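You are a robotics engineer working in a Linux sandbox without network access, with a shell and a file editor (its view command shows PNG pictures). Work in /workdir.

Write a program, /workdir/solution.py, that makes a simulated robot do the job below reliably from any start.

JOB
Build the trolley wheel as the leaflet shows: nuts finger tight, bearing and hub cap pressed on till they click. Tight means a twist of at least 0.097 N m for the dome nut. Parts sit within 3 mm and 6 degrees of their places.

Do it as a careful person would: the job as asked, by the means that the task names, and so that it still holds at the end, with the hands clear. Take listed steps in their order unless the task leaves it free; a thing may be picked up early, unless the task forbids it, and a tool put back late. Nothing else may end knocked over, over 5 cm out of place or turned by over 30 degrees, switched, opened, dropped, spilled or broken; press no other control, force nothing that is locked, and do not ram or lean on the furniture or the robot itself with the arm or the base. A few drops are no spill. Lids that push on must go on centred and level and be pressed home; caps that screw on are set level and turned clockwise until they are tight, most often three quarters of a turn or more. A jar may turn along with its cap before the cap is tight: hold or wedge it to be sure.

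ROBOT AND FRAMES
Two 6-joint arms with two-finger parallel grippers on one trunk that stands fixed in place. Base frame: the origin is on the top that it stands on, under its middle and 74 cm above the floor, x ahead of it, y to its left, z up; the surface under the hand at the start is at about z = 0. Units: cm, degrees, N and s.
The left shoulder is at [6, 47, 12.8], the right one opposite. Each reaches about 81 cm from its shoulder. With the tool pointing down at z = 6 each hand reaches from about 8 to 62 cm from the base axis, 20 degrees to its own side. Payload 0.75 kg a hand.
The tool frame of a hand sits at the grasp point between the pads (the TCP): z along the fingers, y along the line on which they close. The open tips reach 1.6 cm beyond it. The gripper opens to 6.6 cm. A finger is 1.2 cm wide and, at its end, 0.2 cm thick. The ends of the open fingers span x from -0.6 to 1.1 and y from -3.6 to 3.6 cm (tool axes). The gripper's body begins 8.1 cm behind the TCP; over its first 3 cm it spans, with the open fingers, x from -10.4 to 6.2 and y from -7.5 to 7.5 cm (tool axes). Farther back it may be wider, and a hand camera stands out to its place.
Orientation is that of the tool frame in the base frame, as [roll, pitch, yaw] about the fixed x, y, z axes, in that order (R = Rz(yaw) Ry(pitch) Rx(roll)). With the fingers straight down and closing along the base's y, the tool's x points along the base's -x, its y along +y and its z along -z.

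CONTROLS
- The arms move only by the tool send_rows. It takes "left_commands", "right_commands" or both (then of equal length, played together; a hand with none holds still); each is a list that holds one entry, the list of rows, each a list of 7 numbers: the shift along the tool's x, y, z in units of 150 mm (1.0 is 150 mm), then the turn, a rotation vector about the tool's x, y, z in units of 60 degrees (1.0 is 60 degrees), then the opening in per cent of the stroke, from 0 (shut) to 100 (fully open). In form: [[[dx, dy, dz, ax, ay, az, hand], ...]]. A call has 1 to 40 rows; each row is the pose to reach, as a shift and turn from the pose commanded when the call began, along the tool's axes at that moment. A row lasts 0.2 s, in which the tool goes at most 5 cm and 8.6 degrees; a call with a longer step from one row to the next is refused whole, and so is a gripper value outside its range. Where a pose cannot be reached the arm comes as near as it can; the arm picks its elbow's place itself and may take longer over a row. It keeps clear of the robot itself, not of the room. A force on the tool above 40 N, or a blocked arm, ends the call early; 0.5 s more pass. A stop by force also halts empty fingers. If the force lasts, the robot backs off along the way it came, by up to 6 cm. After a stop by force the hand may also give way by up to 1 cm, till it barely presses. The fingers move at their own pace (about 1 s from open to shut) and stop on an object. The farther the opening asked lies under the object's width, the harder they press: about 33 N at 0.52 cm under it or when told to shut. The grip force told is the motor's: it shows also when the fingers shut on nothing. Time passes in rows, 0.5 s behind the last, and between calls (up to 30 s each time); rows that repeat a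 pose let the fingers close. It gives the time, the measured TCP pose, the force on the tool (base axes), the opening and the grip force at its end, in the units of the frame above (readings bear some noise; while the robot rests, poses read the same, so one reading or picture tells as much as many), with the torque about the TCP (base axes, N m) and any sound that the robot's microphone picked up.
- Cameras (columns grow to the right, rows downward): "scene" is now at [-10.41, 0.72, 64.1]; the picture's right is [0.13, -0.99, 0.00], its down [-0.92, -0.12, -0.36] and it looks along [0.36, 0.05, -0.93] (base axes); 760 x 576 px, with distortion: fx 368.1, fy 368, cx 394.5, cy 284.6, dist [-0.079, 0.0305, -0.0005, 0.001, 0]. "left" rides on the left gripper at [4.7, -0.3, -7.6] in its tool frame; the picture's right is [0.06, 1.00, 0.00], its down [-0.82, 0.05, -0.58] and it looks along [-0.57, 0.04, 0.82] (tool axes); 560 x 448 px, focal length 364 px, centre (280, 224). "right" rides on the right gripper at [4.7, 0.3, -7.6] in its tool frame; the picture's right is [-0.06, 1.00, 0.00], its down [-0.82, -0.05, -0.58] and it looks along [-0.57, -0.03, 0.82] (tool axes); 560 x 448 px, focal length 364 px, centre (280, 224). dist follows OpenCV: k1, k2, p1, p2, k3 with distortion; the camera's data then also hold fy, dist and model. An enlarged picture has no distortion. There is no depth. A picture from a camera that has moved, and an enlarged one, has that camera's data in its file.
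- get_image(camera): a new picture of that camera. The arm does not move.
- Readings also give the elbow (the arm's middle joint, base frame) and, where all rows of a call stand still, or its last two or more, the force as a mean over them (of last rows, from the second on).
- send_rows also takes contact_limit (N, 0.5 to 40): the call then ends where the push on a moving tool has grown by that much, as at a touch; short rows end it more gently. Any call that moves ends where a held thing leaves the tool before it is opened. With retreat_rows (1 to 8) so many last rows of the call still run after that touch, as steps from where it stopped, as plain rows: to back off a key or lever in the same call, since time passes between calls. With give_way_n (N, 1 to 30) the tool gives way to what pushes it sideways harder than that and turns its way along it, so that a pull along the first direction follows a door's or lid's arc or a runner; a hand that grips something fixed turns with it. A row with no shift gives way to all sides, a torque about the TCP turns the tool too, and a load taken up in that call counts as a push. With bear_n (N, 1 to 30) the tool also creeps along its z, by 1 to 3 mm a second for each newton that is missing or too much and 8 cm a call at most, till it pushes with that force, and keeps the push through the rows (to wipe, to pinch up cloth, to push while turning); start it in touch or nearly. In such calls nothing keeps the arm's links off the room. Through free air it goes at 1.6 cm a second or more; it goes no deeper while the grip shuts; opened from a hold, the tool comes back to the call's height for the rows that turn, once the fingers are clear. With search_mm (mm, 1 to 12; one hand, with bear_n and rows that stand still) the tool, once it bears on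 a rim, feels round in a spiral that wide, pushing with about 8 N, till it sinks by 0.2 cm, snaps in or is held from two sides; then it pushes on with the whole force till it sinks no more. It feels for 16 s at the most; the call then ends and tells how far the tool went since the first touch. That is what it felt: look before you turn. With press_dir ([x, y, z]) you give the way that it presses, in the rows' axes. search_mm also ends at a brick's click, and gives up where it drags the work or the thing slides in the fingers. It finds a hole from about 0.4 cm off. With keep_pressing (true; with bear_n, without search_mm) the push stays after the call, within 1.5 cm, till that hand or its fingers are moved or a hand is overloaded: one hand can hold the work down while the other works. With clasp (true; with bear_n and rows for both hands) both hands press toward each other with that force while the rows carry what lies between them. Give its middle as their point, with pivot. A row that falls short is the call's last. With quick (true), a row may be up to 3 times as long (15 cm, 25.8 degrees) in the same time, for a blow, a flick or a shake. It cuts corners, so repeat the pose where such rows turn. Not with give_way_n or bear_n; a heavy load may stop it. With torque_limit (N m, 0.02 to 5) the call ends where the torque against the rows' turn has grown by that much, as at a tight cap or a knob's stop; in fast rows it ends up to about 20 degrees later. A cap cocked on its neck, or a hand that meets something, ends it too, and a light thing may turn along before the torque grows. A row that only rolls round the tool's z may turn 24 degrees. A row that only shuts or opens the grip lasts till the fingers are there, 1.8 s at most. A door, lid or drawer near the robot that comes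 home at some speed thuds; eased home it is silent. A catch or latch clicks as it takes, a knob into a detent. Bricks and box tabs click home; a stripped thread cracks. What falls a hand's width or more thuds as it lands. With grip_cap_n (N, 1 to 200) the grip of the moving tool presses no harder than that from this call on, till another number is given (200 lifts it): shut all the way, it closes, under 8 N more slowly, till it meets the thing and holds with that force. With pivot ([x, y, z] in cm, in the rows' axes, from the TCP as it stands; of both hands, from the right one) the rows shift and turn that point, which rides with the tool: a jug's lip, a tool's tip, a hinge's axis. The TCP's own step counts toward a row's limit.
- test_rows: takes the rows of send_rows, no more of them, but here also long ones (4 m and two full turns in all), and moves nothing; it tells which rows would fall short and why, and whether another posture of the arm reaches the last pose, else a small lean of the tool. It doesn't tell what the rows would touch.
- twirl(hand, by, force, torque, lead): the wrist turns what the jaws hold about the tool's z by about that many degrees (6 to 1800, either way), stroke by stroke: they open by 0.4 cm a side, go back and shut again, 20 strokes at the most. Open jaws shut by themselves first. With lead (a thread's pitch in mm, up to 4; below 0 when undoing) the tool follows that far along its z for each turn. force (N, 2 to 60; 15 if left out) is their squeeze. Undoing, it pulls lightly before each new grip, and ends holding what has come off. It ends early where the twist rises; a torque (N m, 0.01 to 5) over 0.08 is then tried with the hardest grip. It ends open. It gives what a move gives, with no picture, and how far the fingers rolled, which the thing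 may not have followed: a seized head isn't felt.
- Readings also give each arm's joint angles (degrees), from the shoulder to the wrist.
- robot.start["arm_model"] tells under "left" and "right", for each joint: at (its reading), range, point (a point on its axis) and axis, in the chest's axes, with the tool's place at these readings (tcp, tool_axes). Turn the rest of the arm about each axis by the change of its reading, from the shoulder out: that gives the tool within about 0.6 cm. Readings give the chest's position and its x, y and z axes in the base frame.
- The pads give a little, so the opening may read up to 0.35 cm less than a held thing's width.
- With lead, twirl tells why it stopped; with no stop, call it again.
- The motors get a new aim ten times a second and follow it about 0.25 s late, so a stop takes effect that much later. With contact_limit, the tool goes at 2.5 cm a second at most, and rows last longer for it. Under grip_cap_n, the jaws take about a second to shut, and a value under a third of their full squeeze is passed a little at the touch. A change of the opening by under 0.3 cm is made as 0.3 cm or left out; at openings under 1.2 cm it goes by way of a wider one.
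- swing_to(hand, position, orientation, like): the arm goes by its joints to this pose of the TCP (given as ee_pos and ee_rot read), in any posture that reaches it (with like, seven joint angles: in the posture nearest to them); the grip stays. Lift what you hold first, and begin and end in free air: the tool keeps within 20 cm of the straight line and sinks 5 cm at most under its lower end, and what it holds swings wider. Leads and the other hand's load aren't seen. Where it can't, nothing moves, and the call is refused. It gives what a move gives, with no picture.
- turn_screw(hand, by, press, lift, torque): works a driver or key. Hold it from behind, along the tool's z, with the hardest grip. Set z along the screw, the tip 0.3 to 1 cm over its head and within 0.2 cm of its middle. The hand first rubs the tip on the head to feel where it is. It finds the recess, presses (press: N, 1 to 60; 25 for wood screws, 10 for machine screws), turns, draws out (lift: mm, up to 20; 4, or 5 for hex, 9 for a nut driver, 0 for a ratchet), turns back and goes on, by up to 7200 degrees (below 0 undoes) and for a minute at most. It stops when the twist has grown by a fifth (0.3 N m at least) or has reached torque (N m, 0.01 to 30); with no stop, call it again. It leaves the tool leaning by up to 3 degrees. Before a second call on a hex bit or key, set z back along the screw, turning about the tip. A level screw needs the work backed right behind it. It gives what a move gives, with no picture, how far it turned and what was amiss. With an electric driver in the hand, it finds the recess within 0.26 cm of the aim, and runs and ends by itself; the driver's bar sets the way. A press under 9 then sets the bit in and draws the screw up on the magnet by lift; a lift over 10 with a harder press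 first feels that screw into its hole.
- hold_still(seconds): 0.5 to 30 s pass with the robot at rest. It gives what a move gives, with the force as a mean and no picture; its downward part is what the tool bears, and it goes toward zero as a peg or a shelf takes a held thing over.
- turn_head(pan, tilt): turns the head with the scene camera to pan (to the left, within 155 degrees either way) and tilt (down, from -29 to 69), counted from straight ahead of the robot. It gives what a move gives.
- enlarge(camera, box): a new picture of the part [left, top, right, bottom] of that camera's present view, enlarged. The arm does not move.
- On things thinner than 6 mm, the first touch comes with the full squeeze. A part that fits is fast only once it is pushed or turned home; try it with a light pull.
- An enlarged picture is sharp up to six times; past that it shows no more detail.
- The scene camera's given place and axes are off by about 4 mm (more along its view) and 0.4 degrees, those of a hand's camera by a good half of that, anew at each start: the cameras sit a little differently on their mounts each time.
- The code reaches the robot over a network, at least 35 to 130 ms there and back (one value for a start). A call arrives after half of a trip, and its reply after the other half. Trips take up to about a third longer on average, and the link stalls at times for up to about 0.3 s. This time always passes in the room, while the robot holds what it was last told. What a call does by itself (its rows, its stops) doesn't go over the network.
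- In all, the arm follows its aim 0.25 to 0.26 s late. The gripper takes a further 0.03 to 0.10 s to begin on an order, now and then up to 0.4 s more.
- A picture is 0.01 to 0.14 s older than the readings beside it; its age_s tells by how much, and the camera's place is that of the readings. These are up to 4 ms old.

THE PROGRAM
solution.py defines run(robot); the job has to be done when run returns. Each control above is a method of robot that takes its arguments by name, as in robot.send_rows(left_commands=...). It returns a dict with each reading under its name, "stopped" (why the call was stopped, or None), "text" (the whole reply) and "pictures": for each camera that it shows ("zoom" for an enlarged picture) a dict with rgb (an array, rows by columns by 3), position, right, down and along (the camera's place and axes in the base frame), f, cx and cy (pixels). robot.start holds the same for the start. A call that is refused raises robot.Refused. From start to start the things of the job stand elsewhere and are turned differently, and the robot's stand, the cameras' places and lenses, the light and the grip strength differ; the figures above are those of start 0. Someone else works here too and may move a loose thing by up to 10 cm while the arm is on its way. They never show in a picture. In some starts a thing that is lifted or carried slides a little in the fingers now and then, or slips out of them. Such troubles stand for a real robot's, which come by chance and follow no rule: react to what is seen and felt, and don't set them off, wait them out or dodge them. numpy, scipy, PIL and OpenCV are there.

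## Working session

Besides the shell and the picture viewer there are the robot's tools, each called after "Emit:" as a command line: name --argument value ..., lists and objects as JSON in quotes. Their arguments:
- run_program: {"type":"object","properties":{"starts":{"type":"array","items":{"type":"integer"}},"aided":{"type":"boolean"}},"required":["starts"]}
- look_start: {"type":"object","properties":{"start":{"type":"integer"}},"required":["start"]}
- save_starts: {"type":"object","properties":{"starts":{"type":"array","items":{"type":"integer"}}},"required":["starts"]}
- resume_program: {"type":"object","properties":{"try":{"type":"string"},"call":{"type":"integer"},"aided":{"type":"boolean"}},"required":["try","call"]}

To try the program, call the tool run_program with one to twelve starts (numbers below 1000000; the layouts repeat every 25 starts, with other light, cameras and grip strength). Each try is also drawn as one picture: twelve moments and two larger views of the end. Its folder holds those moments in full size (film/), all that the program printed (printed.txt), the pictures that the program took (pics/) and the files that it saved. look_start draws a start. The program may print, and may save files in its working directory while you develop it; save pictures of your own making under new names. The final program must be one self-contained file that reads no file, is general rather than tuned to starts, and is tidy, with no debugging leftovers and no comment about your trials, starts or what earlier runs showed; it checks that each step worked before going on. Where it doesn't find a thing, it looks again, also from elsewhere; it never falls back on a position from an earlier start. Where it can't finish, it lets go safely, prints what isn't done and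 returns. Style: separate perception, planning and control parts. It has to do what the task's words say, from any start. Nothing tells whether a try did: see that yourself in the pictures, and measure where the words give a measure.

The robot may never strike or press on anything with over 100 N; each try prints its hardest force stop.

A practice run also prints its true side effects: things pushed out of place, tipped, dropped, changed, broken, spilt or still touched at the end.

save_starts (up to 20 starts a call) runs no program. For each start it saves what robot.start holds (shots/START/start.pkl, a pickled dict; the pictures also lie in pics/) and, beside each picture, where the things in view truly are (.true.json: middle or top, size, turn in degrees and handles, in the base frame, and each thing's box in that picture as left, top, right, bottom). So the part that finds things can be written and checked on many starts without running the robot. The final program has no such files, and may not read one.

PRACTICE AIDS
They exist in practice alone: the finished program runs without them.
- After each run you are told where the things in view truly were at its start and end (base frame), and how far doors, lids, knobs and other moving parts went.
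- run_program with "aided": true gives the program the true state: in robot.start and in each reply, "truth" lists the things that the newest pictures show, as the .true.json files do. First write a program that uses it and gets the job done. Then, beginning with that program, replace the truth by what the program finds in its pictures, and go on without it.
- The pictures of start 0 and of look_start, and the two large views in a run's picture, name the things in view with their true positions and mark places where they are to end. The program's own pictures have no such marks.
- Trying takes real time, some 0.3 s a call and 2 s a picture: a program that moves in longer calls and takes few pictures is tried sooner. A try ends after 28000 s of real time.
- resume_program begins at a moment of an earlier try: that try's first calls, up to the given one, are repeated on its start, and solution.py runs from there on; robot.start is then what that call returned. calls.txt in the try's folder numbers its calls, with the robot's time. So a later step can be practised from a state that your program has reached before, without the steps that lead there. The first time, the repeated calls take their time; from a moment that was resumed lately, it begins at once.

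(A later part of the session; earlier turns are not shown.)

Emit:
run_program --starts '[24,375,376,377,378,379,380,381,382,383,384,385]'

```text
start 24: the program ran to its end; ended at 159 s after 115 calls; force stops 8, the hardest at 52 N; side effects: none; picture: runs/067_start24/film.png
truly, at the start (base frame, cm): studded rim half middle [21.6, -1.7, 3.0], turned -61.0 degrees; trolley tyre middle [16.5, 26.3, 2.5], turned -69.0 degrees; outer rim half middle [25.4, -20.0, 2.0], turned -30.0 degrees; spacer tube middle [29.8, -37.9, 3.4], turned -63.0 degrees; dome nut middle [7.9, -2.7, 0.9], turned -61.0 degrees; dome nut middle [8.8, -20.0, 0.9], turned -94.0 degrees; dome nut middle [13.3, -14.1, 0.9], turned -61.0 degrees; dome nut middle [12.4, -18.0, 0.9], turned -84.0 degrees; wheel bearing middle [5.9, -9.6, 0.4], turned -78.0 degrees; hub cap middle [3.1, -27.6, 0.7], turned -62.0 degrees; peg block middle [29.8, -37.9, 1.2], turned -63.0 degrees; leaflet middle [47.2, -3.5, 13.3], turned -93.0 degrees
truly, at the end (base frame, cm): studded rim half middle [19.3, 2.9, 3.0], turned -55.0 degrees; trolley tyre middle [19.2, 2.9, 2.6], turned -118.0 degrees; outer rim half middle [25.4, -20.0, 2.0], turned -30.0 degrees; spacer tube middle [29.8, -37.9, 3.4], turned -63.0 degrees; dome nut middle [7.9, -2.7, 0.9], turned -61.0 degrees; dome nut middle [8.8, -20.0, 0.9], turned -94.0 degrees; dome nut middle [13.3, -14.1, 0.9], turned -61.0 degrees; dome nut middle [12.4, -18.0, 0.9], turned -84.0 degrees; wheel bearing middle [5.9, -9.6, 0.4], turned -78.0 degrees; hub cap middle [3.1, -27.6, 0.7], turned -62.0 degrees; leaflet middle [47.2, -3.5, 13.3], turned -93.0 degrees; peg block middle [29.8, -37.9, 1.2], turned -63.0 degrees
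Stopped: the left hand has no room there. Not done: the tyre, the outer half, the dome nuts, the spacer tube, the bearing, the hub cap.
The hands could not be parked: the left hand has no room there.

start 375: the program ran to its end; ended at 997 s after 714 calls; force stops 0; side effects: none; picture: runs/067_start375/film.png
truly, at the start (base frame, cm): studded rim half middle [14.0, -4.4, 3.0], turned -72.0 degrees; trolley tyre middle [15.8, 26.0, 2.5], turned -75.0 degrees; outer rim half middle [26.3, -23.2, 2.0], turned -21.0 degrees; spacer tube middle [20.7, -36.3, 3.4], turned -108.0 degrees; dome nut middle [5.2, -18.9, 0.9], turned -51.0 degrees; dome nut middle [3.8, -15.4, 0.9], turned -106.0 degrees; dome nut middle [3.8, -25.2, 0.9], turned -83.0 degrees; dome nut middle [12.8, -28.2, 0.9], turned -91.0 degrees; wheel bearing middle [9.8, -22.6, 0.4], turned -104.0 degrees; hub cap middle [9.8, -33.7, 0.7], turned -110.0 degrees; peg block middle [20.7, -36.3, 1.2], turned -108.0 degrees
truly, at the end (base frame, cm): studded rim half middle [15.8, -6.5, 3.0], turned -76.0 degrees; trolley tyre middle [15.9, -6.5, 2.6], turned -57.0 degrees; outer rim half middle [15.8, -6.4, 4.6], turned 15.0 degrees; spacer tube middle [15.8, -6.4, 3.3], turned -94.0 degrees; dome nut middle [14.9, -2.7, 6.1], turned 121.0 degrees; dome nut middle [16.8, -10.3, 6.1], turned 15.0 degrees; dome nut middle [12.1, -7.5, 6.1], turned 45.0 degrees; dome nut middle [19.6, -5.5, 6.1], turned -32.0 degrees; wheel bearing middle [15.8, -6.4, 6.2], turned -126.0 degrees; hub cap middle [15.8, -6.4, 6.2], turned -129.0 degrees; peg block middle [20.7, -36.3, 1.2], turned -108.0 degrees
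Dome nut 1 is tightened with about 0.24 N m.
Dome nut 2 is tightened with about 0.27 N m.
Dome nut 3 is tightened with about 0.25 N m.
Dome nut 4 is tightened with about 0.27 N m.
The wheel is built.

start 376: the program ran to its end; ended at 1010 s after 701 calls; force stops 0; side effects: none; picture: runs/067_start376/film.png
truly, at the start (base frame, cm): studded rim half middle [14.8, 3.1, 3.0], turned 141.0 degrees; trolley tyre middle [8.6, -23.6, 2.5], turned 92.0 degrees; outer rim half middle [3.9, 21.3, 2.0], turned 127.0 degrees; spacer tube middle [17.8, 37.0, 3.4], turned 102.0 degrees; dome nut middle [27.5, 14.3, 0.9], turned 126.0 degrees; dome nut middle [24.8, 20.5, 0.9], turned 67.0 degrees; dome nut middle [20.8, 24.5, 0.9], turned 123.0 degrees; dome nut middle [31.7, 24.9, 0.9], turned 113.0 degrees; wheel bearing middle [16.9, 14.7, 0.4], turned 89.0 degrees; hub cap middle [23.9, 29.2, 0.7], turned 86.0 degrees; peg block middle [17.8, 37.0, 1.2], turned 102.0 degrees
truly, at the end (base frame, cm): studded rim half middle [16.7, 2.3, 3.0], turned 138.0 degrees; trolley tyre middle [16.7, 2.2, 2.6], turned 118.0 degrees; outer rim half middle [16.7, 2.3, 4.6], turned 138.0 degrees; spacer tube middle [16.7, 2.3, 3.3], turned 56.0 degrees; dome nut middle [14.1, -0.6, 6.1], turned -174.0 degrees; dome nut middle [13.8, 4.9, 6.1], turned 172.0 degrees; dome nut middle [19.3, 5.2, 6.1], turned -24.0 degrees; dome nut middle [19.6, -0.3, 6.1], turned -84.0 degrees; wheel bearing middle [16.7, 2.3, 6.2], turned 98.0 degrees; hub cap middle [16.7, 2.3, 6.2], turned 44.0 degrees; peg block middle [17.8, 37.0, 1.2], turned 102.0 degrees
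Dome nut 1 is tightened with about 0.18 N m.
Dome nut 2 is tightened with about 0.26 N m.
Dome nut 3 is tightened with about 0.26 N m.
Dome nut 4 is tightened with about 0.23 N m.
The wheel is built.

start 377: the program ran to its end; ended at 1079 s after 739 calls; force stops 0; side effects: none; picture: runs/067_start377/film.png
truly, at the start (base frame, cm): studded rim half middle [19.0, -0.1, 3.0], turned -24.0 degrees; trolley tyre middle [22.9, 27.3, 2.5], turned -119.0 degrees; outer rim half middle [25.8, -22.7, 2.0], turned -44.0 degrees; spacer tube middle [34.9, -36.5, 3.4], turned -58.0 degrees; dome nut middle [6.6, -20.7, 0.9], turned -61.0 degrees; dome nut middle [0.1, -19.3, 0.9], turned -58.0 degrees; dome nut middle [7.4, -15.0, 0.9], turned -110.0 degrees; dome nut middle [2.5, -32.2, 0.9], turned -90.0 degrees; wheel bearing middle [2.4, -9.7, 0.4], turned -87.0 degrees; hub cap middle [13.1, -28.6, 0.7], turned -87.0 degrees; peg block middle [34.9, -36.5, 1.2], turned -58.0 degrees; leaflet middle [51.9, 7.3, 13.3], turned -87.0 degrees
truly, at the end (base frame, cm): studded rim half middle [18.9, -0.1, 3.0], turned -25.0 degrees; trolley tyre middle [18.8, -0.1, 2.6], turned 179.0 degrees; outer rim half middle [18.9, -0.1, 4.6], turned -25.0 degrees; spacer tube middle [18.9, -0.1, 3.3], turned 83.0 degrees; dome nut middle [15.3, 1.5, 6.1], turned 104.0 degrees; dome nut middle [20.5, 3.4, 6.1], turned 22.0 degrees; dome nut middle [17.2, -3.7, 6.1], turned 137.0 degrees; dome nut middle [22.4, -1.8, 6.1], turned -69.0 degrees; wheel bearing middle [18.9, -0.1, 6.2], turned -75.0 degrees; hub cap middle [18.9, -0.1, 6.2], turned -41.0 degrees; peg block middle [34.9, -36.5, 1.2], turned -58.0 degrees
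Dome nut 1 is tightened with about 0.24 N m.
Dome nut 2 is tightened with about 0.21 N m.
Dome nut 3 is tightened with about 0.23 N m.
Dome nut 4 is tightened with about 0.15 N m.
The wheel is built.

start 378: the program ran to its end; ended at 1142 s after 827 calls; force stops 0; side effects: none; picture: runs/067_start378/film.png
truly, at the start (base frame, cm): studded rim half middle [22.0, -2.0, 3.0], turned -26.0 degrees; trolley tyre middle [23.3, 24.4, 2.5], turned -89.0 degrees; outer rim half middle [24.9, -20.1, 2.0], turned -52.0 degrees; spacer tube middle [26.5, -37.5, 3.4], turned -84.0 degrees; dome nut middle [4.2, -8.8, 0.9], turned -51.0 degrees; dome nut middle [5.3, -16.0, 0.9], turned -96.0 degrees; dome nut middle [7.1, -25.9, 0.9], turned -90.0 degrees; dome nut middle [11.8, -35.3, 0.9], turned -53.0 degrees; wheel bearing middle [9.4, -8.7, 0.4], turned -58.0 degrees; hub cap middle [12.8, -26.5, 0.7], turned -106.0 degrees; peg block middle [26.5, -37.5, 1.2], turned -84.0 degrees; leaflet middle [49.7, 10.4, 13.3], turned -97.0 degrees
truly, at the end (base frame, cm): studded rim half middle [21.7, -2.6, 3.0], turned -29.0 degrees; trolley tyre middle [21.8, -2.5, 2.6], turned -151.0 degrees; outer rim half middle [21.8, -2.6, 4.6], turned -29.0 degrees; spacer tube middle [21.8, -2.6, 3.3], turned -5.0 degrees; dome nut middle [19.8, -6.0, 6.1], turned 154.0 degrees; dome nut middle [23.6, 0.8, 6.1], turned 12.0 degrees; dome nut middle [18.3, -0.7, 6.1], turned 37.0 degrees; dome nut middle [25.1, -4.5, 6.1], turned 78.0 degrees; wheel bearing middle [21.8, -2.6, 6.2], turned 2.0 degrees; hub cap middle [21.8, -2.6, 6.2], turned -74.0 degrees; peg block middle [26.5, -37.5, 1.2], turned -84.0 degrees; leaflet middle [49.7,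 10.4, 13.3], turned -97.0 degrees
Dome nut 1 is tightened with about 0.24 N m.
Dome nut 2 is tightened with about 0.28 N m.
Dome nut 3 is tightened with about 0.28 N m.
Dome nut 4 is tightened with about 0.26 N m.
The wheel is built.

start 379: the program ran to its end; ended at 1026 s after 716 calls; force stops 0; side effects: none; picture: runs/067_start379/film.png
truly, at the start (base frame, cm): studded rim half middle [18.1, 5.9, 3.0], turned 162.0 degrees; trolley tyre middle [21.6, -22.6, 2.5], turned 126.0 degrees; outer rim half middle [7.2, 25.2, 2.0], turned 169.0 degrees; spacer tube middle [19.7, 42.3, 3.4], turned 109.0 degrees; dome nut middle [34.2, 18.9, 0.9], turned 113.0 degrees; dome nut middle [28.6, 30.8, 0.9], turned 91.0 degrees; dome nut middle [30.2, 19.1, 0.9], turned 103.0 degrees; dome nut middle [34.7, 25.4, 0.9], turned 109.0 degrees; wheel bearing middle [17.5, 27.1, 0.4], turned 81.0 degrees; hub cap middle [29.3, 36.5, 0.7], turned 95.0 degrees; peg block middle [19.7, 42.3, 1.2], turned 109.0 degrees
truly, at the end (base frame, cm): studded rim half middle [17.9, 6.4, 3.0], turned 161.0 degrees; trolley tyre middle [17.9, 6.3, 2.6], turned 111.0 degrees; outer rim half middle [17.9, 6.4, 4.6], turned 160.0 degrees; spacer tube middle [17.9, 6.4, 3.3], turned 63.0 degrees; dome nut middle [19.2, 10.0, 6.1], turned -17.0 degrees; dome nut middle [14.2, 7.6, 6.1], turned 152.0 degrees; dome nut middle [16.6, 2.7, 6.1], turned -119.0 degrees; dome nut middle [21.6, 5.1, 6.1], turned -104.0 degrees; wheel bearing middle [17.9, 6.4, 6.2], turned 76.0 degrees; hub cap middle [17.9, 6.4, 6.2], turned -5.0 degrees; peg block middle [19.7, 42.3, 1.2], turned 109.0 degrees
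Dome nut 1 is tightened with about 0.18 N m.
Dome nut 2 is tightened with about 0.17 N m.
Dome nut 3 is tightened with about 0.18 N m.
Dome nut 4 is tightened with about 0.23 N m.
The wheel is built.

start 380: the program ran to its end; ended at 969 s after 688 calls; force stops 0; side effects: none; picture: runs/067_start380/film.png
truly, at the start (base frame, cm): studded rim half middle [13.8, -10.4, 3.0], turned -37.0 degrees; trolley tyre middle [22.4, 18.7, 2.5], turned -68.0 degrees; outer rim half middle [25.3, -32.4, 2.0], turned -64.0 degrees; spacer tube middle [28.2, -45.2, 3.4], turned -105.0 degrees; dome nut middle [1.8, -14.5, 0.9], turned -84.0 degrees; dome nut middle [12.1, -31.4, 0.9], turned -108.0 degrees; dome nut middle [9.1, -22.7, 0.9], turned -100.0 degrees; dome nut middle [8.2, -28.1, 0.9], turned -74.0 degrees; wheel bearing middle [13.2, -26.5, 0.4], turned -108.0 degrees; hub cap middle [2.3, -25.6, 0.7], turned -96.0 degrees; peg block middle [28.2, -45.2, 1.2], turned -105.0 degrees; leaflet middle [50.5, -12.4, 13.3], turned -86.0 degrees
truly, at the end (base frame, cm): studded rim half middle [14.2, -10.9, 3.0], turned -40.0 degrees; trolley tyre middle [14.3, -10.8, 2.6], turned -18.0 degrees; outer rim half middle [14.3, -10.8, 4.6], turned -40.0 degrees; spacer tube middle [14.2, -10.8, 3.3], turned -17.0 degrees; dome nut middle [11.7, -13.9, 6.1], turned -174.0 degrees; dome nut middle [17.2, -13.4, 6.1], turned -70.0 degrees; dome nut middle [16.7, -7.9, 6.1], turned 2.0 degrees; dome nut middle [11.2, -8.4, 6.1], turned 55.0 degrees; wheel bearing middle [14.3, -10.8, 6.2], turned -84.0 degrees; hub cap middle [14.3, -10.8, 6.2], turned -101.0 degrees; peg block middle [28.2, -45.2, 1.2], turned -105.0 degrees; leaflet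 middle [50.5, -12.4, 13.3], turned -86.0 degrees
Dome nut 1 is tightened with about 0.14 N m.
Dome nut 2 is tightened with about 0.24 N m.
Dome nut 3 is tightened with about 0.17 N m.
Dome nut 4 is tightened with about 0.28 N m.
The wheel is built.

start 381: the program ran to its end; ended at 1137 s after 808 calls; force stops 0; side effects: none; picture: runs/067_start381/film.png
truly, at the start (base frame, cm): studded rim half middle [14.9, 1.1, 3.0], turned -30.0 degrees; trolley tyre middle [12.1, 26.6, 2.5], turned -112.0 degrees; outer rim half middle [22.8, -22.8, 2.0], turned -70.0 degrees; spacer tube middle [29.7, -35.7, 3.4], turned -68.0 degrees; dome nut middle [2.2, -11.9, 0.9], turned -110.0 degrees; dome nut middle [-0.2, -8.6, 0.9], turned -106.0 degrees; dome nut middle [1.8, -20.5, 0.9], turned -69.0 degrees; dome nut middle [11.3, -22.1, 0.9], turned -105.0 degrees; wheel bearing middle [10.8, -13.2, 0.4], turned -60.0 degrees; hub cap middle [2.9, -26.1, 0.7], turned -85.0 degrees; leaflet middle [44.9, 10.9, 13.3], turned -84.0 degrees; peg block middle [29.7, -35.7, 1.2], turned -68.0 degrees
truly, at the end (base frame, cm): studded rim half middle [16.1, 1.3, 3.0], turned -34.0 degrees; trolley tyre middle [16.0, 1.3, 2.6], turned -135.0 degrees; outer rim half middle [16.0, 1.3, 4.6], turned -33.0 degrees; spacer tube middle [16.0, 1.3, 3.3], turned 78.0 degrees; dome nut middle [18.2, 4.5, 6.1], turned 13.0 degrees; dome nut middle [13.9, -2.0, 6.1], turned -106.0 degrees; dome nut middle [12.8, 3.4, 6.1], turned 106.0 degrees; dome nut middle [19.3, -0.9, 6.1], turned 28.0 degrees; wheel bearing middle [16.0, 1.3, 6.2], turned -41.0 degrees; hub cap middle [16.0, 1.3, 6.2], turned -83.0 degrees; peg block middle [29.8, -35.7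, 1.2], turned -68.0 degrees; leaflet middle [44.9, 10.9, 13.3], turned -84.0 degrees
Dome nut 1 is tightened with about 0.20 N m.
Dome nut 2 is tightened with about 0.19 N m.
Dome nut 3 is tightened with about 0.19 N m.
Dome nut 4 is tightened with about 0.23 N m.
The wheel is built.

start 382: the program ran to its end; ended at 985 s after 702 calls; force stops 0; side effects: none; picture: runs/067_start382/film.png
truly, at the start (base frame, cm): studded rim half middle [18.9, 0.5, 3.0], turned -46.0 degrees; trolley tyre middle [17.3, 24.8, 2.5], turned -79.0 degrees; outer rim half middle [25.4, -20.1, 2.0], turned -40.0 degrees; spacer tube middle [28.2, -35.0, 3.4], turned -98.0 degrees; dome nut middle [7.5, -22.0, 0.9], turned -66.0 degrees; dome nut middle [10.8, -11.7, 0.9], turned -82.0 degrees; dome nut middle [14.4, -24.3, 0.9], turned -90.0 degrees; dome nut middle [0.0, -23.6, 0.9], turned -66.0 degrees; wheel bearing middle [12.1, -17.1, 0.4], turned -72.0 degrees; hub cap middle [4.6, -28.7, 0.7], turned -104.0 degrees; peg block middle [28.2, -35.0, 1.2], turned -98.0 degrees; leaflet middle [43.5, 11.7, 13.3], turned -82.0 degrees
truly, at the end (base frame, cm): studded rim half middle [18.6, 0.0, 3.0], turned -48.0 degrees; trolley tyre middle [18.7, -0.1, 2.6], turned -127.0 degrees; outer rim half middle [18.7, 0.0, 4.6], turned -48.0 degrees; spacer tube middle [18.6, 0.0, 3.3], turned -63.0 degrees; dome nut middle [21.5, 2.6, 6.1], turned 18.0 degrees; dome nut middle [15.7, -2.6, 6.1], turned 45.0 degrees; dome nut middle [21.2, -2.9, 6.1], turned -59.0 degrees; dome nut middle [16.0, 2.9, 6.1], turned 93.0 degrees; wheel bearing middle [18.7, 0.0, 6.2], turned -63.0 degrees; hub cap middle [18.7, 0.0, 6.2], turned -109.0 degrees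; peg block middle [28.3, -35.1, 1.2], turned -98.0 degrees; leaflet middle [43.5, 11.7, 13.3], turned -82.0 degrees
Dome nut 1 is tightened with about 0.19 N m.
Dome nut 2 is tightened with about 0.17 N m.
Dome nut 3 is tightened with about 0.19 N m.
Dome nut 4 is tightened with about 0.17 N m.
The wheel is built.

start 383: the program ran to its end; ended at 1532 s after 1005 calls; force stops 0; side effects: none; picture: runs/067_start383/film.png
truly, at the start (base frame, cm): studded rim half middle [15.4, -2.2, 3.0], turned -34.0 degrees; trolley tyre middle [19.4, 21.8, 2.5], turned -91.0 degrees; outer rim half middle [23.6, -20.8, 2.0], turned -75.0 degrees; spacer tube middle [20.5, -35.7, 3.4], turned -103.0 degrees; dome nut middle [7.0, -18.8, 0.9], turned -106.0 degrees; dome nut middle [2.1, -13.6, 0.9], turned -115.0 degrees; dome nut middle [11.1, -20.4, 0.9], turned -81.0 degrees; dome nut middle [2.5, -30.6, 0.9], turned -128.0 degrees; wheel bearing middle [0.9, -9.4, 0.4], turned -80.0 degrees; hub cap middle [7.7, -32.4, 0.7], turned -74.0 degrees; peg block middle [20.5, -35.7, 1.2], turned -103.0 degrees; leaflet middle [47.3, -8.1, 13.3], turned -76.0 degrees
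truly, at the end (base frame, cm): studded rim half middle [15.5, -3.5, 3.0], turned -39.0 degrees; trolley tyre middle [15.5, -3.5, 2.6], turned -118.0 degrees; outer rim half middle [15.6, -3.6, 4.6], turned 51.0 degrees; spacer tube middle [15.6, -3.5, 3.3], turned -127.0 degrees; dome nut middle [18.0, -0.5, 6.1], turned 7.0 degrees; dome nut middle [13.1, -6.5, 6.1], turned 109.0 degrees; dome nut middle [12.5, -1.0, 6.1], turned 41.0 degrees; dome nut middle [18.6, -5.9, 6.1], turned -131.0 degrees; wheel bearing middle [15.6, -3.6, 6.2], turned 59.0 degrees; hub cap middle [15.6, -3.6, 6.2], turned -59.0 degrees; peg block middle [20.5, -35.8, 1.2], turned -103.0 degrees; leaflet middle [47.3, -8.1, 13.3], turned -76.0 degrees
Dome nut 1 is tightened with about 0.27 N m.
Dome nut 2 is tightened with about 0.21 N m.
Dome nut 3 is tightened with about 0.21 N m.
Dome nut 4 is tightened with about 0.29 N m.
The wheel is built.

start 384: the program ran to its end; ended at 1094 s after 742 calls; force stops 0; side effects: none; picture: runs/067_start384/film.png
truly, at the start (base frame, cm): studded rim half middle [18.7, -4.0, 3.0], turned -30.0 degrees; trolley tyre middle [15.0, 26.6, 2.5], turned -64.0 degrees; outer rim half middle [28.3, -22.3, 2.0], turned -32.0 degrees; spacer tube middle [30.5, -34.7, 3.4], turned -90.0 degrees; dome nut middle [9.9, -22.5, 0.9], turned -93.0 degrees; dome nut middle [7.0, -25.7, 0.9], turned -90.0 degrees; dome nut middle [2.2, -26.8, 0.9], turned -70.0 degrees; dome nut middle [3.3, -16.8, 0.9], turned -57.0 degrees; wheel bearing middle [7.9, -15.5, 0.4], turned -75.0 degrees; hub cap middle [12.0, -30.9, 0.7], turned -108.0 degrees; peg block middle [30.5, -34.7, 1.2], turned -90.0 degrees; leaflet middle [47.8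, 13.9, 13.3], turned -94.0 degrees
truly, at the end (base frame, cm): studded rim half middle [18.4, -4.4, 3.0], turned -32.0 degrees; trolley tyre middle [18.3, -4.3, 2.6], turned -90.0 degrees; outer rim half middle [18.3, -4.3, 4.6], turned -32.0 degrees; spacer tube middle [18.4, -4.4, 3.3], turned 40.0 degrees; dome nut middle [20.4, -1.1, 6.1], turned 10.0 degrees; dome nut middle [15.1, -2.3, 6.1], turned 109.0 degrees; dome nut middle [21.7, -6.4, 6.1], turned -62.0 degrees; dome nut middle [16.3, -7.7, 6.1], turned 120.0 degrees; wheel bearing middle [18.3, -4.3, 6.2], turned -59.0 degrees; hub cap middle [18.3, -4.3, 6.2], turned -71.0 degrees; peg block middle [30.5, -34.8, 1.2], turned -90.0 degrees; leaflet middle [47.8, 13.9, 13.3], turned -94.0 degrees
Dome nut 1 is tightened with about 0.14 N m.
Dome nut 2 is tightened with about 0.22 N m.
Dome nut 3 is tightened with about 0.30 N m.
Dome nut 4 is tightened with about 0.23 N m.
The wheel is built.

start 385: the program ran to its end; ended at 1050 s after 728 calls; force stops 0; side effects: none; picture: runs/067_start385/film.png
truly, at the start (base frame, cm): studded rim half middle [17.5, -3.8, 3.0], turned -35.0 degrees; trolley tyre middle [13.3, 22.3, 2.5], turned -73.0 degrees; outer rim half middle [23.1, -22.6, 2.0], turned -33.0 degrees; spacer tube middle [31.3, -36.8, 3.4], turned -96.0 degrees; dome nut middle [10.8, -18.3, 0.9], turned -106.0 degrees; dome nut middle [0.7, -15.2, 0.9], turned -94.0 degrees; dome nut middle [2.5, -19.2, 0.9], turned -100.0 degrees; dome nut middle [7.4, -25.2, 0.9], turned -106.0 degrees; wheel bearing middle [3.4, -7.3, 0.4], turned -106.0 degrees; hub cap middle [10.8, -32.6, 0.7], turned -84.0 degrees; peg block middle [31.3, -36.8, 1.2],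 turned -96.0 degrees; leaflet middle [44.6, 10.8, 13.3], turned -72.0 degrees
truly, at the end (base frame, cm): studded rim half middle [17.3, -4.1, 3.0], turned -37.0 degrees; trolley tyre middle [17.3, -4.1, 2.6], turned -99.0 degrees; outer rim half middle [17.4, -4.2, 4.6], turned -37.0 degrees; spacer tube middle [17.4, -4.2, 3.3], turned -105.0 degrees; dome nut middle [14.2, -1.8, 6.1], turned 42.0 degrees; dome nut middle [15.0, -7.2, 6.1], turned 69.0 degrees; dome nut middle [19.7, -1.0, 6.1], turned 4.0 degrees; dome nut middle [20.4, -6.5, 6.1], turned -67.0 degrees; wheel bearing middle [17.4, -4.2, 6.2], turned -112.0 degrees; hub cap middle [17.4, -4.2, 6.2], turned -55.0 degrees; peg block middle [31.3, -36.8, 1.2], turned -96.0 degrees; leaflet middle [44.6, 10.8, 13.3], turned -72.0 degrees
Dome nut 1 is tightened with about 0.17 N m.
Dome nut 2 is tightened with about 0.19 N m.
Dome nut 3 is tightened with about 0.30 N m.
Dome nut 4 is tightened with about 0.24 N m.
The wheel is built.
```

```bash
cd /workdir && ls runs/067_start24 && cat runs/067_start24/printed.txt && cut -c1-220 runs/067_start24/calls.txt | tail -90
```

```text
calls.txt
film
film.png
pics
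printed.txt
solution.py
Stopped: the left hand has no room there. Not done: the tyre, the outer half, the dome nuts, the spacer tube, the bearing, the hub cap.
The hands could not be parked: the left hand has no room there.
26 37.9 s enlarge
27 43.9 s send_rows
28 45.7 s send_rows
29 45.8 s get_image
30 45.9 s enlarge
31 46.0 s enlarge
32 46.1 s enlarge
33 46.2 s enlarge
34 46.4 s enlarge
35 46.5 s enlarge
36 46.6 s enlarge
37 46.7 s enlarge
38 47.0 s enlarge
39 47.1 s enlarge
40 47.2 s enlarge
41 47.3 s enlarge
42 47.4 s enlarge
43 47.5 s enlarge
44 47.7 s enlarge
45 53.0 s test_rows
46 57.7 s send_rows
47 60.7 s send_rows
48 60.8 s get_image
49 61.1 s test_rows
50 63.7 s send_rows
51 63.8 s get_image
52 65.0 s send_rows
53 66.0 s send_rows
54 67.4 s send_rows
55 68.6 s send_rows
56 70.2 s send_rows
57 72.1 s send_rows
58 73.5 s send_rows
59 75.9 s send_rows
60 76.1 s test_rows
61 80.8 s send_rows
62 82.2 s send_rows
63 82.3 s enlarge
64 83.6 s test_rows
65 88.3 s send_rows
66 89.7 s send_rows
67 90.8 s hold_still
68 92.2 s send_rows
69 93.2 s send_rows
70 97.8 s send_rows
71 99.0 s send_rows
72 100.5 s swing_to
73 102.4 s hold_still
74 103.4 s send_rows
75 104.4 s send_rows
76 106.1 s swing_to
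77 108.1 s hold_still
78 109.3 s send_rows
79 110.3 s send_rows
80 112.0 s swing_to
81 113.9 s hold_still
82 114.9 s send_rows
83 115.9 s send_rows
84 117.2 s swing_to
85 119.2 s hold_still
86 120.4 s send_rows
87 121.5 s send_rows
88 123.0 s swing_to
89 125.0 s hold_still
90 126.1 s send_rows
91 127.1 s send_rows
92 128.3 s swing_to
93 130.4 s hold_still
94 131.5 s send_rows
95 132.5 s send_rows
96 134.0 s swing_to
97 136.0 s hold_still
98 137.0 s send_rows
99 138.0 s send_rows
100 139.2 s swing_to
101 141.2 s hold_still
102 142.1 s send_rows
103 143.2 s send_rows
104 144.6 s swing_to
105 145.9 s hold_still
106 146.9 s send_rows
107 147.9 s send_rows
108 149.2 s swing_to
109 151.2 s hold_still
110 152.2 s send_rows
111 153.2 s send_rows
112 154.7 s swing_to
113 156.3 s send_rows
114 157.5 s send_rows
115 158.5 s send_rows
```

View /workdir/runs/067_start24/film.png

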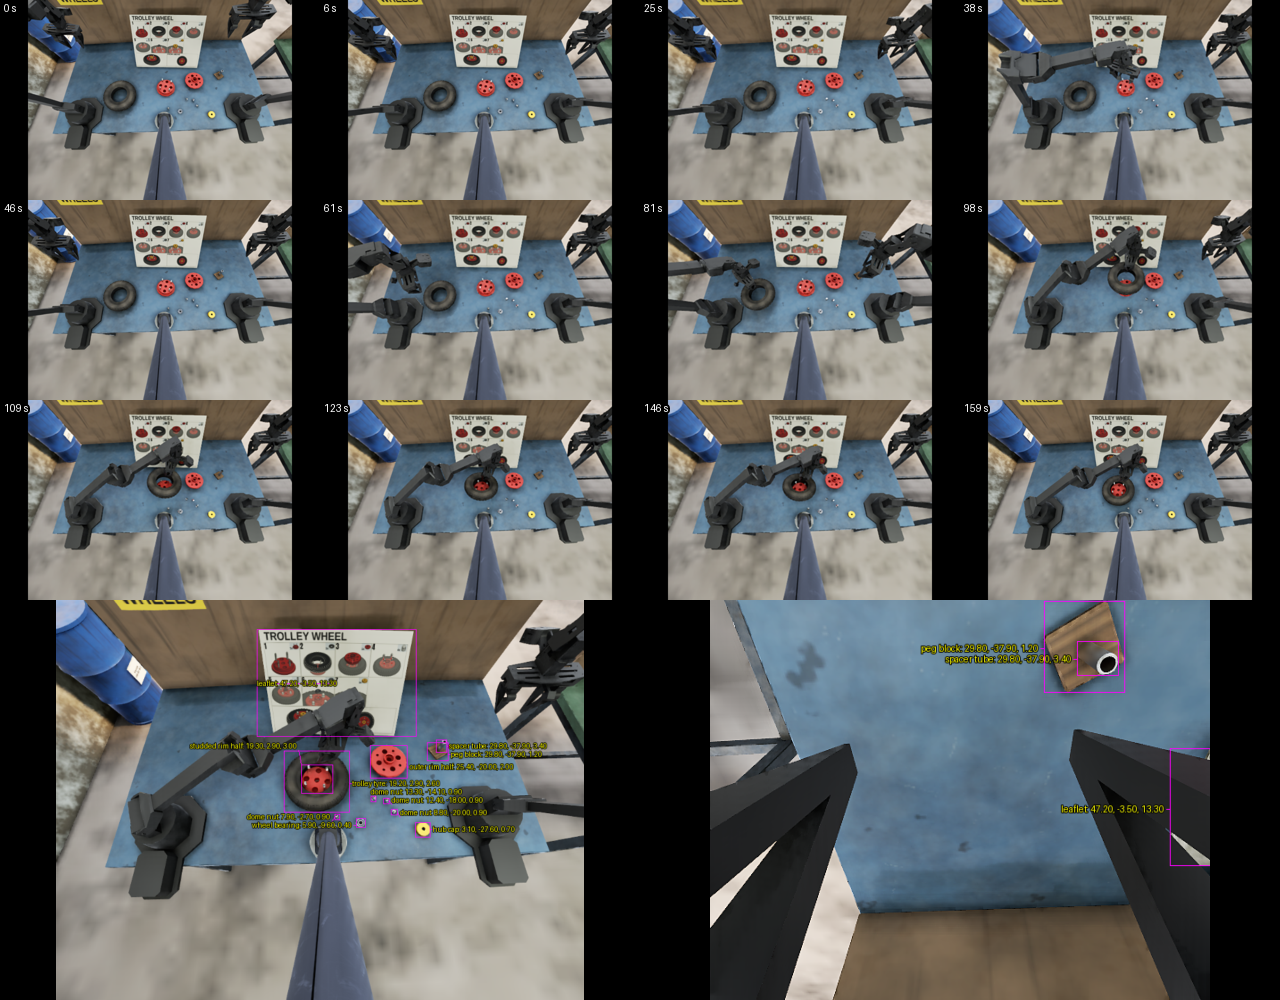

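```bash
cd /workdir && cat src/g_arm.py
```

```text
# ======================================================================================
# Control: moving an arm whose joints are soft and stick
# ======================================================================================
FULL_OPENING = 6.6
TIP = 1.58                    # the fingertips lie this far beyond the tool's origin
MAST = np.array([-4.0, 0.0])  # where the mast passes the height of a travelling gripper
MAST_ROOM, BASE_ROOM = 17.0, 20.0
LEAST_BEND = np.radians(30)
JOINT_STIFFNESS = np.array([4.0, 5.5])  # of shoulder and elbow, in N m per degree


class Failure(Exception):
    """A step that could not be done."""


class WheelLost(Failure):
    """The wheel has to be found anew."""


def take_picture(robot, camera, box=None):
    if box is None:
        return Picture(robot.get_image(camera=camera)["pictures"][camera])
    return Picture(robot.enlarge(camera=camera, box=box)["pictures"]["zoom"])


def straight(start, goal, pace):
    """Poses on the straight way to `goal`, at most `pace` cm and 6 degrees apart."""
    step = difference(goal, start)
    count = int(np.ceil(max(np.linalg.norm(step[:3]) / pace, np.degrees(np.linalg.norm(step[3:])) / 6, 0.5)))
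    return [pose(start[:3, 3] + step[:3] * k / count, turn(step[3:] * k / count) @ start[:3, :3])
            for k in range(1, count + 1)]


def away_from(position, centre, room):
    away = position[:2] - centre[:2]
    return np.r_[centre[:2] + away * max(1.0, room / np.linalg.norm(away)), position[2]]


def through(corners, pace):
    path = []
    for before, after in zip(corners, corners[1:]):
        if np.abs(difference(after, before)).max() > 1e-3:
            path += straight(before, after, pace)
    return path or corners[-1:]


class Arm:
    """One arm. Its goals are true poses of the tool; it turns them into commands that allow for the
    calibration and for how far each joint trails its command in either direction."""

    def __init__(self, robot, side):
        start = robot.start
        self.robot, self.side = robot, side
        self.chain = Chain(start["arm_model"][side], pose(start["chest position"], np.transpose(start["chest axes"])))
        self.shoulder = self.chain.points[1]
        self.clockwise = np.sign(self.chain.axes[5] @ self.chain.tool[:3, 2])
        self.lens = Picture(start["pictures"][side])
        self.told_mount = inverse(self.chain.tool) @ self.lens.camera
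        self.calibration = Calibration(self.chain, self.told_mount)
        self.camera_fit = 0.75    # how well the fingers' edges matched when the camera's mount was last set
        self.extra_trail = {1: np.zeros(6), -1: np.zeros(6)}
        self.opening = FULL_OPENING
        self.aim = None           # the commanded joint angles; None when the robot has changed them
        self.clicked = False      # whether a click was heard since this was last cleared
        self.read(start)

    # ---- readings ----
    def read(self, reply):
        self.width = reply[self.side + "_width"]
        self.clicked |= bool(re.search("heard.*(snap|click)", reply["text"]))
        joints = np.radians(reply[self.side + "_joint angles"])[self.chain.used]
        rotation = Rotation.from_euler("xyz", reply[self.side + "_ee_rot"], degrees=True).as_matrix()
        angles = self.chain.solve(pose(reply[self.side + "_ee_pos"], rotation), joints)
        self.angles = joints if angles is None else angles
        return reply

    @property
    def tool(self):
        return self.calibration.tool(self.angles)

    @property
    def rolled(self):
        """How far the last joint is turned, in degrees, clockwise as seen along the fingers."""
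        return self.clockwise * float(np.degrees(self.angles[5]))

    def bearing(self, position):
        return heading(np.asarray(position)[:2] - self.shoulder[:2])

    def reach(self, position):
        return flat_distance(position, self.shoulder)

    def fit_camera(self):
        """Finds how the camera sits on the hand, from a picture of the open fingers."""
        fit = fit_fingers(take_picture(self.robot, self.side), self.told_mount, self.width)
        note("fingers", self.side, fit.share, difference(inverse(fit.place), self.told_mount))
        if fit.share > self.camera_fit:
            self.calibration.given_mount, self.camera_fit = inverse(fit.place), fit.share

    def look(self, box=None):
        """A picture from the hand's camera, or a box of it enlarged, with its true pose and the fingers masked."""
        if self.camera_fit < 0.85 and self.width > FULL_OPENING - 0.2:
            self.fit_camera()
        picture = take_picture(self.robot, self.side, box)
        angles = self.chain.solve(picture.camera @ inverse(self.told_mount), self.angles)
        self.angles = self.angles if angles is None else angles
        picture.camera, picture.aim_error = self.tool @ self.calibration.mount(), 1.5
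        hide_fingers(picture, self.calibration.mount(), self.width)
        return picture

    def look_at(self, point, radius):
        self.lens.camera = self.tool @ self.calibration.mount()
        return self.look(self.lens.box_round(point, radius))

    def viewpoint(self, target, facing, distance, pitch=0.0, angle=20.0):
        """The tool's pose from which the camera has `target` at a distance, `angle` degrees off the fingers."""
        rotation = pointing_down((0, 0, 0), facing, pitch)[:3, :3]
        return pose(target - rotation @ (self.told_mount[:3, 3] + distance * turn_y(-angle) @ UP), rotation)

    # ---- commands ----
    def trail(self, angles, way):
        """How far each joint's command must lead it while it turns in the direction `way`."""
        reach = self.reach(self.chain.forward(angles)[:3, 3])
        usual = ([0.2, 0.6 - 0.017 * reach, 0.1, 0.1, 0.1, 0.2] if way > 0 else
                 [-0.2, -0.05 * reach, -0.65, -0.1, -0.22, -0.2])
        return np.radians(usual) + self.extra_trail[way]

    def lead(self, force=None):
        """How far the command must lead each joint for the hand to bear down with a force. With none, it is
        the middle of the joints' play, where the hand stays and presses on nothing."""
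        lead = (self.trail(self.angles, 1) + self.trail(self.angles, -1)) / 2
        if force is not None:
            torques = -self.chain.jacobian(self.angles)[2, 1:3] * force / 100
            lead[1:3] = self.trail(self.angles, 1)[1:3] + np.radians(torques / JOINT_STIFFNESS)
        return lead

    def rows(self, aims, opening):
        """Rows that lead through the given commanded joint angles."""
        start = self.chain.forward(self.aim)
        poses = [self.chain.forward(aim) for aim in aims]
        return [self.row(inverse(start) @ each, opening) for each in poses]

    @staticmethod
    def row(step, opening):
        return [*map(float, step[:3, 3] / 15), *map(float, np.degrees(rotvec_of(step[:3, :3])) / 60),
                float(np.clip(100 * opening / FULL_OPENING, 0, 100))]

    def send(self, rows, **options):
        return self.read(self.robot.send_rows(**{self.side + "_commands": [rows]}, **options))

    def command(self, aims, **options):
        """Leads the joints' command through the given angles. Gives the robot's reply."""
        reply = self.send(self.rows(aims, self.opening), **options)
        self.aim = None if "short" in reply["text"] else self.angles if reply["stopped"] else aims[-1]
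        return reply

    def take_command(self):
        """Gives the arm a known command where it stands, but with a straight elbow bent, as that could fold
        either way. Only for free air."""
        aim = self.angles + self.lead() + max(0.0, LEAST_BEND - self.angles[2]) * np.array([0, -0.53, 1, 0, -0.47, 0])
        goal = self.chain.forward(aim)
        orientation = Rotation.from_matrix(goal[:3, :3]).as_euler("xyz", degrees=True)
        like = np.zeros(7)
        like[self.chain.used] = np.degrees(aim)
        try:
            self.read(self.robot.swing_to(hand=self.side, position=goal[:3, 3].tolist(),
                                          orientation=orientation.tolist(), like=like.tolist()))
        except self.robot.Refused:
            self.read(self.robot.hold_still(seconds=0.5))
        self.aim = aim

    def plan(self, path):
        """The joint angles along a path of true poses, or None where one is out of reach."""
        if self.aim is None:
            self.take_command()
        angles, result = self.angles, []
        for goal in path:
            angles = self.calibration.angles_for(goal, angles)
            if angles is None or np.any(angles < self.chain.low + 0.05) or np.any(angles > self.chain.high - 0.05):
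                return None
            result.append(angles)
        return result

    def follow(self, path, opening=None, free=True, **options):
        """Moves through a list of true poses, one row each. `free` says that nothing is touched on
        the way, so that the move tells how far the joints trail, unless it ends with the wrist straight."""
        self.opening = self.opening if opening is None else opening
        targets = self.plan(path)
        if targets is None:
            raise Failure("a pose is out of the %s arm's reach" % self.side)
        aims, before = [], self.angles
        lead = self.aim - self.angles
        last_run = np.zeros(6)  # how far each joint has turned since it last reversed
        for target in targets:
            step = target - before
            wanted = np.where(step > 0, self.trail(target, 1), self.trail(target, -1))
            change = (wanted - lead) * np.minimum(1, np.abs(step) / np.radians(0.08))
            lead = lead + change
            last_run = np.where(last_run * step > 0, last_run + step, np.where(np.abs(step) > 2e-4, step, last_run))
            if np.abs(change).max() > np.radians(0.5):
                aims.append(before + lead)
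            aims.append(target + lead)
            before = target
        aims = self.within_row_limits(aims) + aims[-1:]
        for first in range(0, len(aims), 20):
            reply = self.command(aims[first:first + 20], **options)
            if reply["stopped"] or self.aim is None:
                note("force", reply[self.side + "_force"], np.degrees(np.array(aims[first:first + 20]) - self.angles)[:8])
                raise Failure("the %s arm was stopped: %s" % (self.side, reply["stopped"] or "it fell short"))
        note("moved", self.side, self.tool[:3, 3], difference(self.tool, path[-1])[:3], np.degrees(self.aim - self.angles), np.degrees(last_run))
        if free and abs(self.angles[4]) > np.radians(12):
            for way in (1, -1):
                error = self.aim - self.angles - self.trail(self.angles, way)
                self.extra_trail[way] += 0.5 * np.clip(error, -0.02, 0.02) * (last_run * way > np.radians(0.25))

    def within_row_limits(self, aims):
        result, before = [], self.aim
        for aim in aims:
            step = difference(self.chain.forward(aim), self.chain.forward(before))
            count = int(np.ceil(max(np.linalg.norm(step[:3]) / 4.5, np.degrees(np.linalg.norm(step[3:])) / 8, 0.5)))
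            result += [before + (aim - before) * k / count for k in range(1, count + 1)]
            before = aim
        return result

    def can_follow(self, path, opening, then=()):
        """Whether a path, and some further poses near its end, are in reach and clear of the robot itself."""
        targets = self.plan(path + list(then))
        if targets is None:
            return False
        picked = np.unique(np.r_[np.linspace(0, len(path) - 1, 30).round(), len(path):len(targets)].astype(int))
        rows = self.rows([targets[k] for k in picked], opening)
        try:
            reply = self.robot.test_rows(**{self.side + "_commands": [rows]})
        except self.robot.Refused:
            return False
        return "every row is in reach" in reply["text"]

    def move(self, goal, pace=2.5, **options):
        self.follow(straight(self.tool, goal, pace), **options)

    def lift(self, height, pace=1.0, **options):
        self.move(raised(self.tool, height), pace, **options)

    def lower(self, goal, force):
        """Comes down to `goal` in short steps, but only till the hand bears on something with a force."""
        for step in straight(self.tool, goal, 0.4):
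            self.follow([step], free=False)
            if self.aim[1] - self.angles[1] > self.lead(force)[1]:
                note("touched down", difference(goal, self.tool))
                break

    def creep(self, goal):
        """Moves towards `goal` as far as the robot lets the hand near its own body."""
        with contextlib.suppress(Failure):
            self.move(goal, 0.1, free=False)

    def settle(self, goal, tolerance=0.06, run_up=1.5, tries=6):
        """Comes to rest at `goal`, taking a run-up from above as often as the joints stick short of it."""
        side = np.cross(UP, direction(self.bearing(goal[:3, 3])))
        start = pose(run_up * (UP + 0.25 * side - 0.2 * np.cross(side, UP))) @ goal
        for _ in range(tries):
            self.move(start)
            self.follow(straight(start, goal, 0.5))
            miss = difference(self.tool, goal)
            if np.linalg.norm(miss[:2]) < tolerance and abs(miss[2]) < 2.5 * tolerance:
                break

    def in_the_open(self, position):
        return away_from(away_from(position, MAST, MAST_ROOM), self.shoulder, BASE_ROOM)

    def route(self, goal, height):
        """A way to `goal`: up to `height`, across, clear of the mast and the arm's base, then down."""
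        start = self.tool
        if flat_distance(start[:3, 3], goal[:3, 3]) < 6 and min(start[2, 3], goal[2, 3]) > height - 6 \
                and np.linalg.norm(difference(goal, start)[3:]) < np.radians(45):
            return straight(start, goal, 2.5)
        ends = [pose(np.r_[end[:2, 3], max(end[2, 3], height)], end[:3, :3]) for end in (start, goal)]
        places = [self.in_the_open(end[:3, 3]) for end in ends]
        twists = [wrap(facing_of(end) - self.bearing(end[:3, 3])) for end in ends]
        leans = [rotvec_of(turn_z(-facing_of(end)) @ end[:3, :3] @ np.diag([-1.0, 1.0, -1.0])) for end in ends]
        count = int(np.ceil(max(np.linalg.norm(places[1] - places[0]) / 2.5, abs(twists[1] - twists[0]) / 6, 1)))
        corners = [start, ends[0]]
        for share in np.arange(count + 1) / count:
            place, twist, lean = (first + share * (last - first) for first, last in (places, twists, leans))
            place = self.in_the_open(place)
            corners.append(pose(place, turn_z(self.bearing(place) + twist) @ turn(lean) @ np.diag([-1.0, 1.0, -1.0])))
        return through(corners + [ends[1], goal], 3.0)

    def travel(self, goal, height=15.0, **options):
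        self.follow(self.route(goal, height), **options)

    # ---- fingers and forces ----
    def grip(self, opening, **options):
        """Opens or shuts the fingers where the hand is."""
        self.opening = opening
        self.send([self.row(np.eye(4), opening)] * 2, **options)

    def holds(self, width):
        return self.opening == 0 and width - 0.45 < self.width < width + 0.3

    def back_off(self, distance):
        """Draws the hand back along its fingers, whatever its command has become."""
        count = int(np.ceil(distance))
        self.send([self.row(pose(-UP * distance * k / count), self.opening) for k in range(1, count + 1)])
        self.aim = None

    def let_go(self):
        """Lowers the hand till it touches, opens it and draws it back."""
        down = self.tool[:3, :3].T @ -UP * max(self.tool[2, 3] - TIP, 0.0)
        self.send([self.row(pose(down * k / 30), self.opening) for k in range(1, 31)], contact_limit=8)
        self.grip(FULL_OPENING)
        self.back_off(10)

    def seek(self, force, width):
        """Bears down and feels round in a spiral till what it holds sinks in."""
        self.send([self.row(np.eye(4), self.opening)] * 10, bear_n=force, search_mm=10 * width)
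        self.aim = None

    def over(self, anchor):
        """The pose `anchor`, but at the hand's present height and roll."""
        roll = turn_z(facing_of(self.tool) - facing_of(anchor))
        return pose(np.r_[anchor[:2, 3], self.tool[2, 3]], roll @ anchor[:3, :3])

    def angles_over(self, anchor):
        angles = self.calibration.angles_for(self.over(anchor), self.angles)
        if angles is None or self.aim is None:
            raise Failure("the %s hand has lost its place" % self.side)
        return angles

    def bear(self, anchor, force=None):
        """Presses straight down over `anchor`; with no force, lets up. Gives the robot's reply."""
        goal = self.angles_over(anchor) + self.lead(force)
        aims = self.within_row_limits([(self.aim + goal) / 2, goal])
        return self.command(aims + aims[-1:] * (1 if force is None else 3))

    def roll(self, anchor, degrees, pace, force=None):
        """Turns the hand clockwise about its fingers by `pace` degrees a row, bearing down with a force or none.
        Gives the twist against it at the end."""
        start = self.angles_over(anchor) + self.lead(force)
        start[5] = self.aim[5]
        count, stroke = int(np.ceil(abs(degrees) / pace)), np.eye(6)[5] * np.radians(degrees) * self.clockwise
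        aims = self.within_row_limits([start]) + [start + stroke * k / count for k in range(1, count + 1)]
        reply = self.command(aims + aims[-1:])
        if self.aim is None or reply["stopped"]:
            raise Failure("the %s hand could not turn: %s" % (self.side, reply["stopped"] or "it fell short"))
        return reply[self.side + "_wrist_torque"][2]
```

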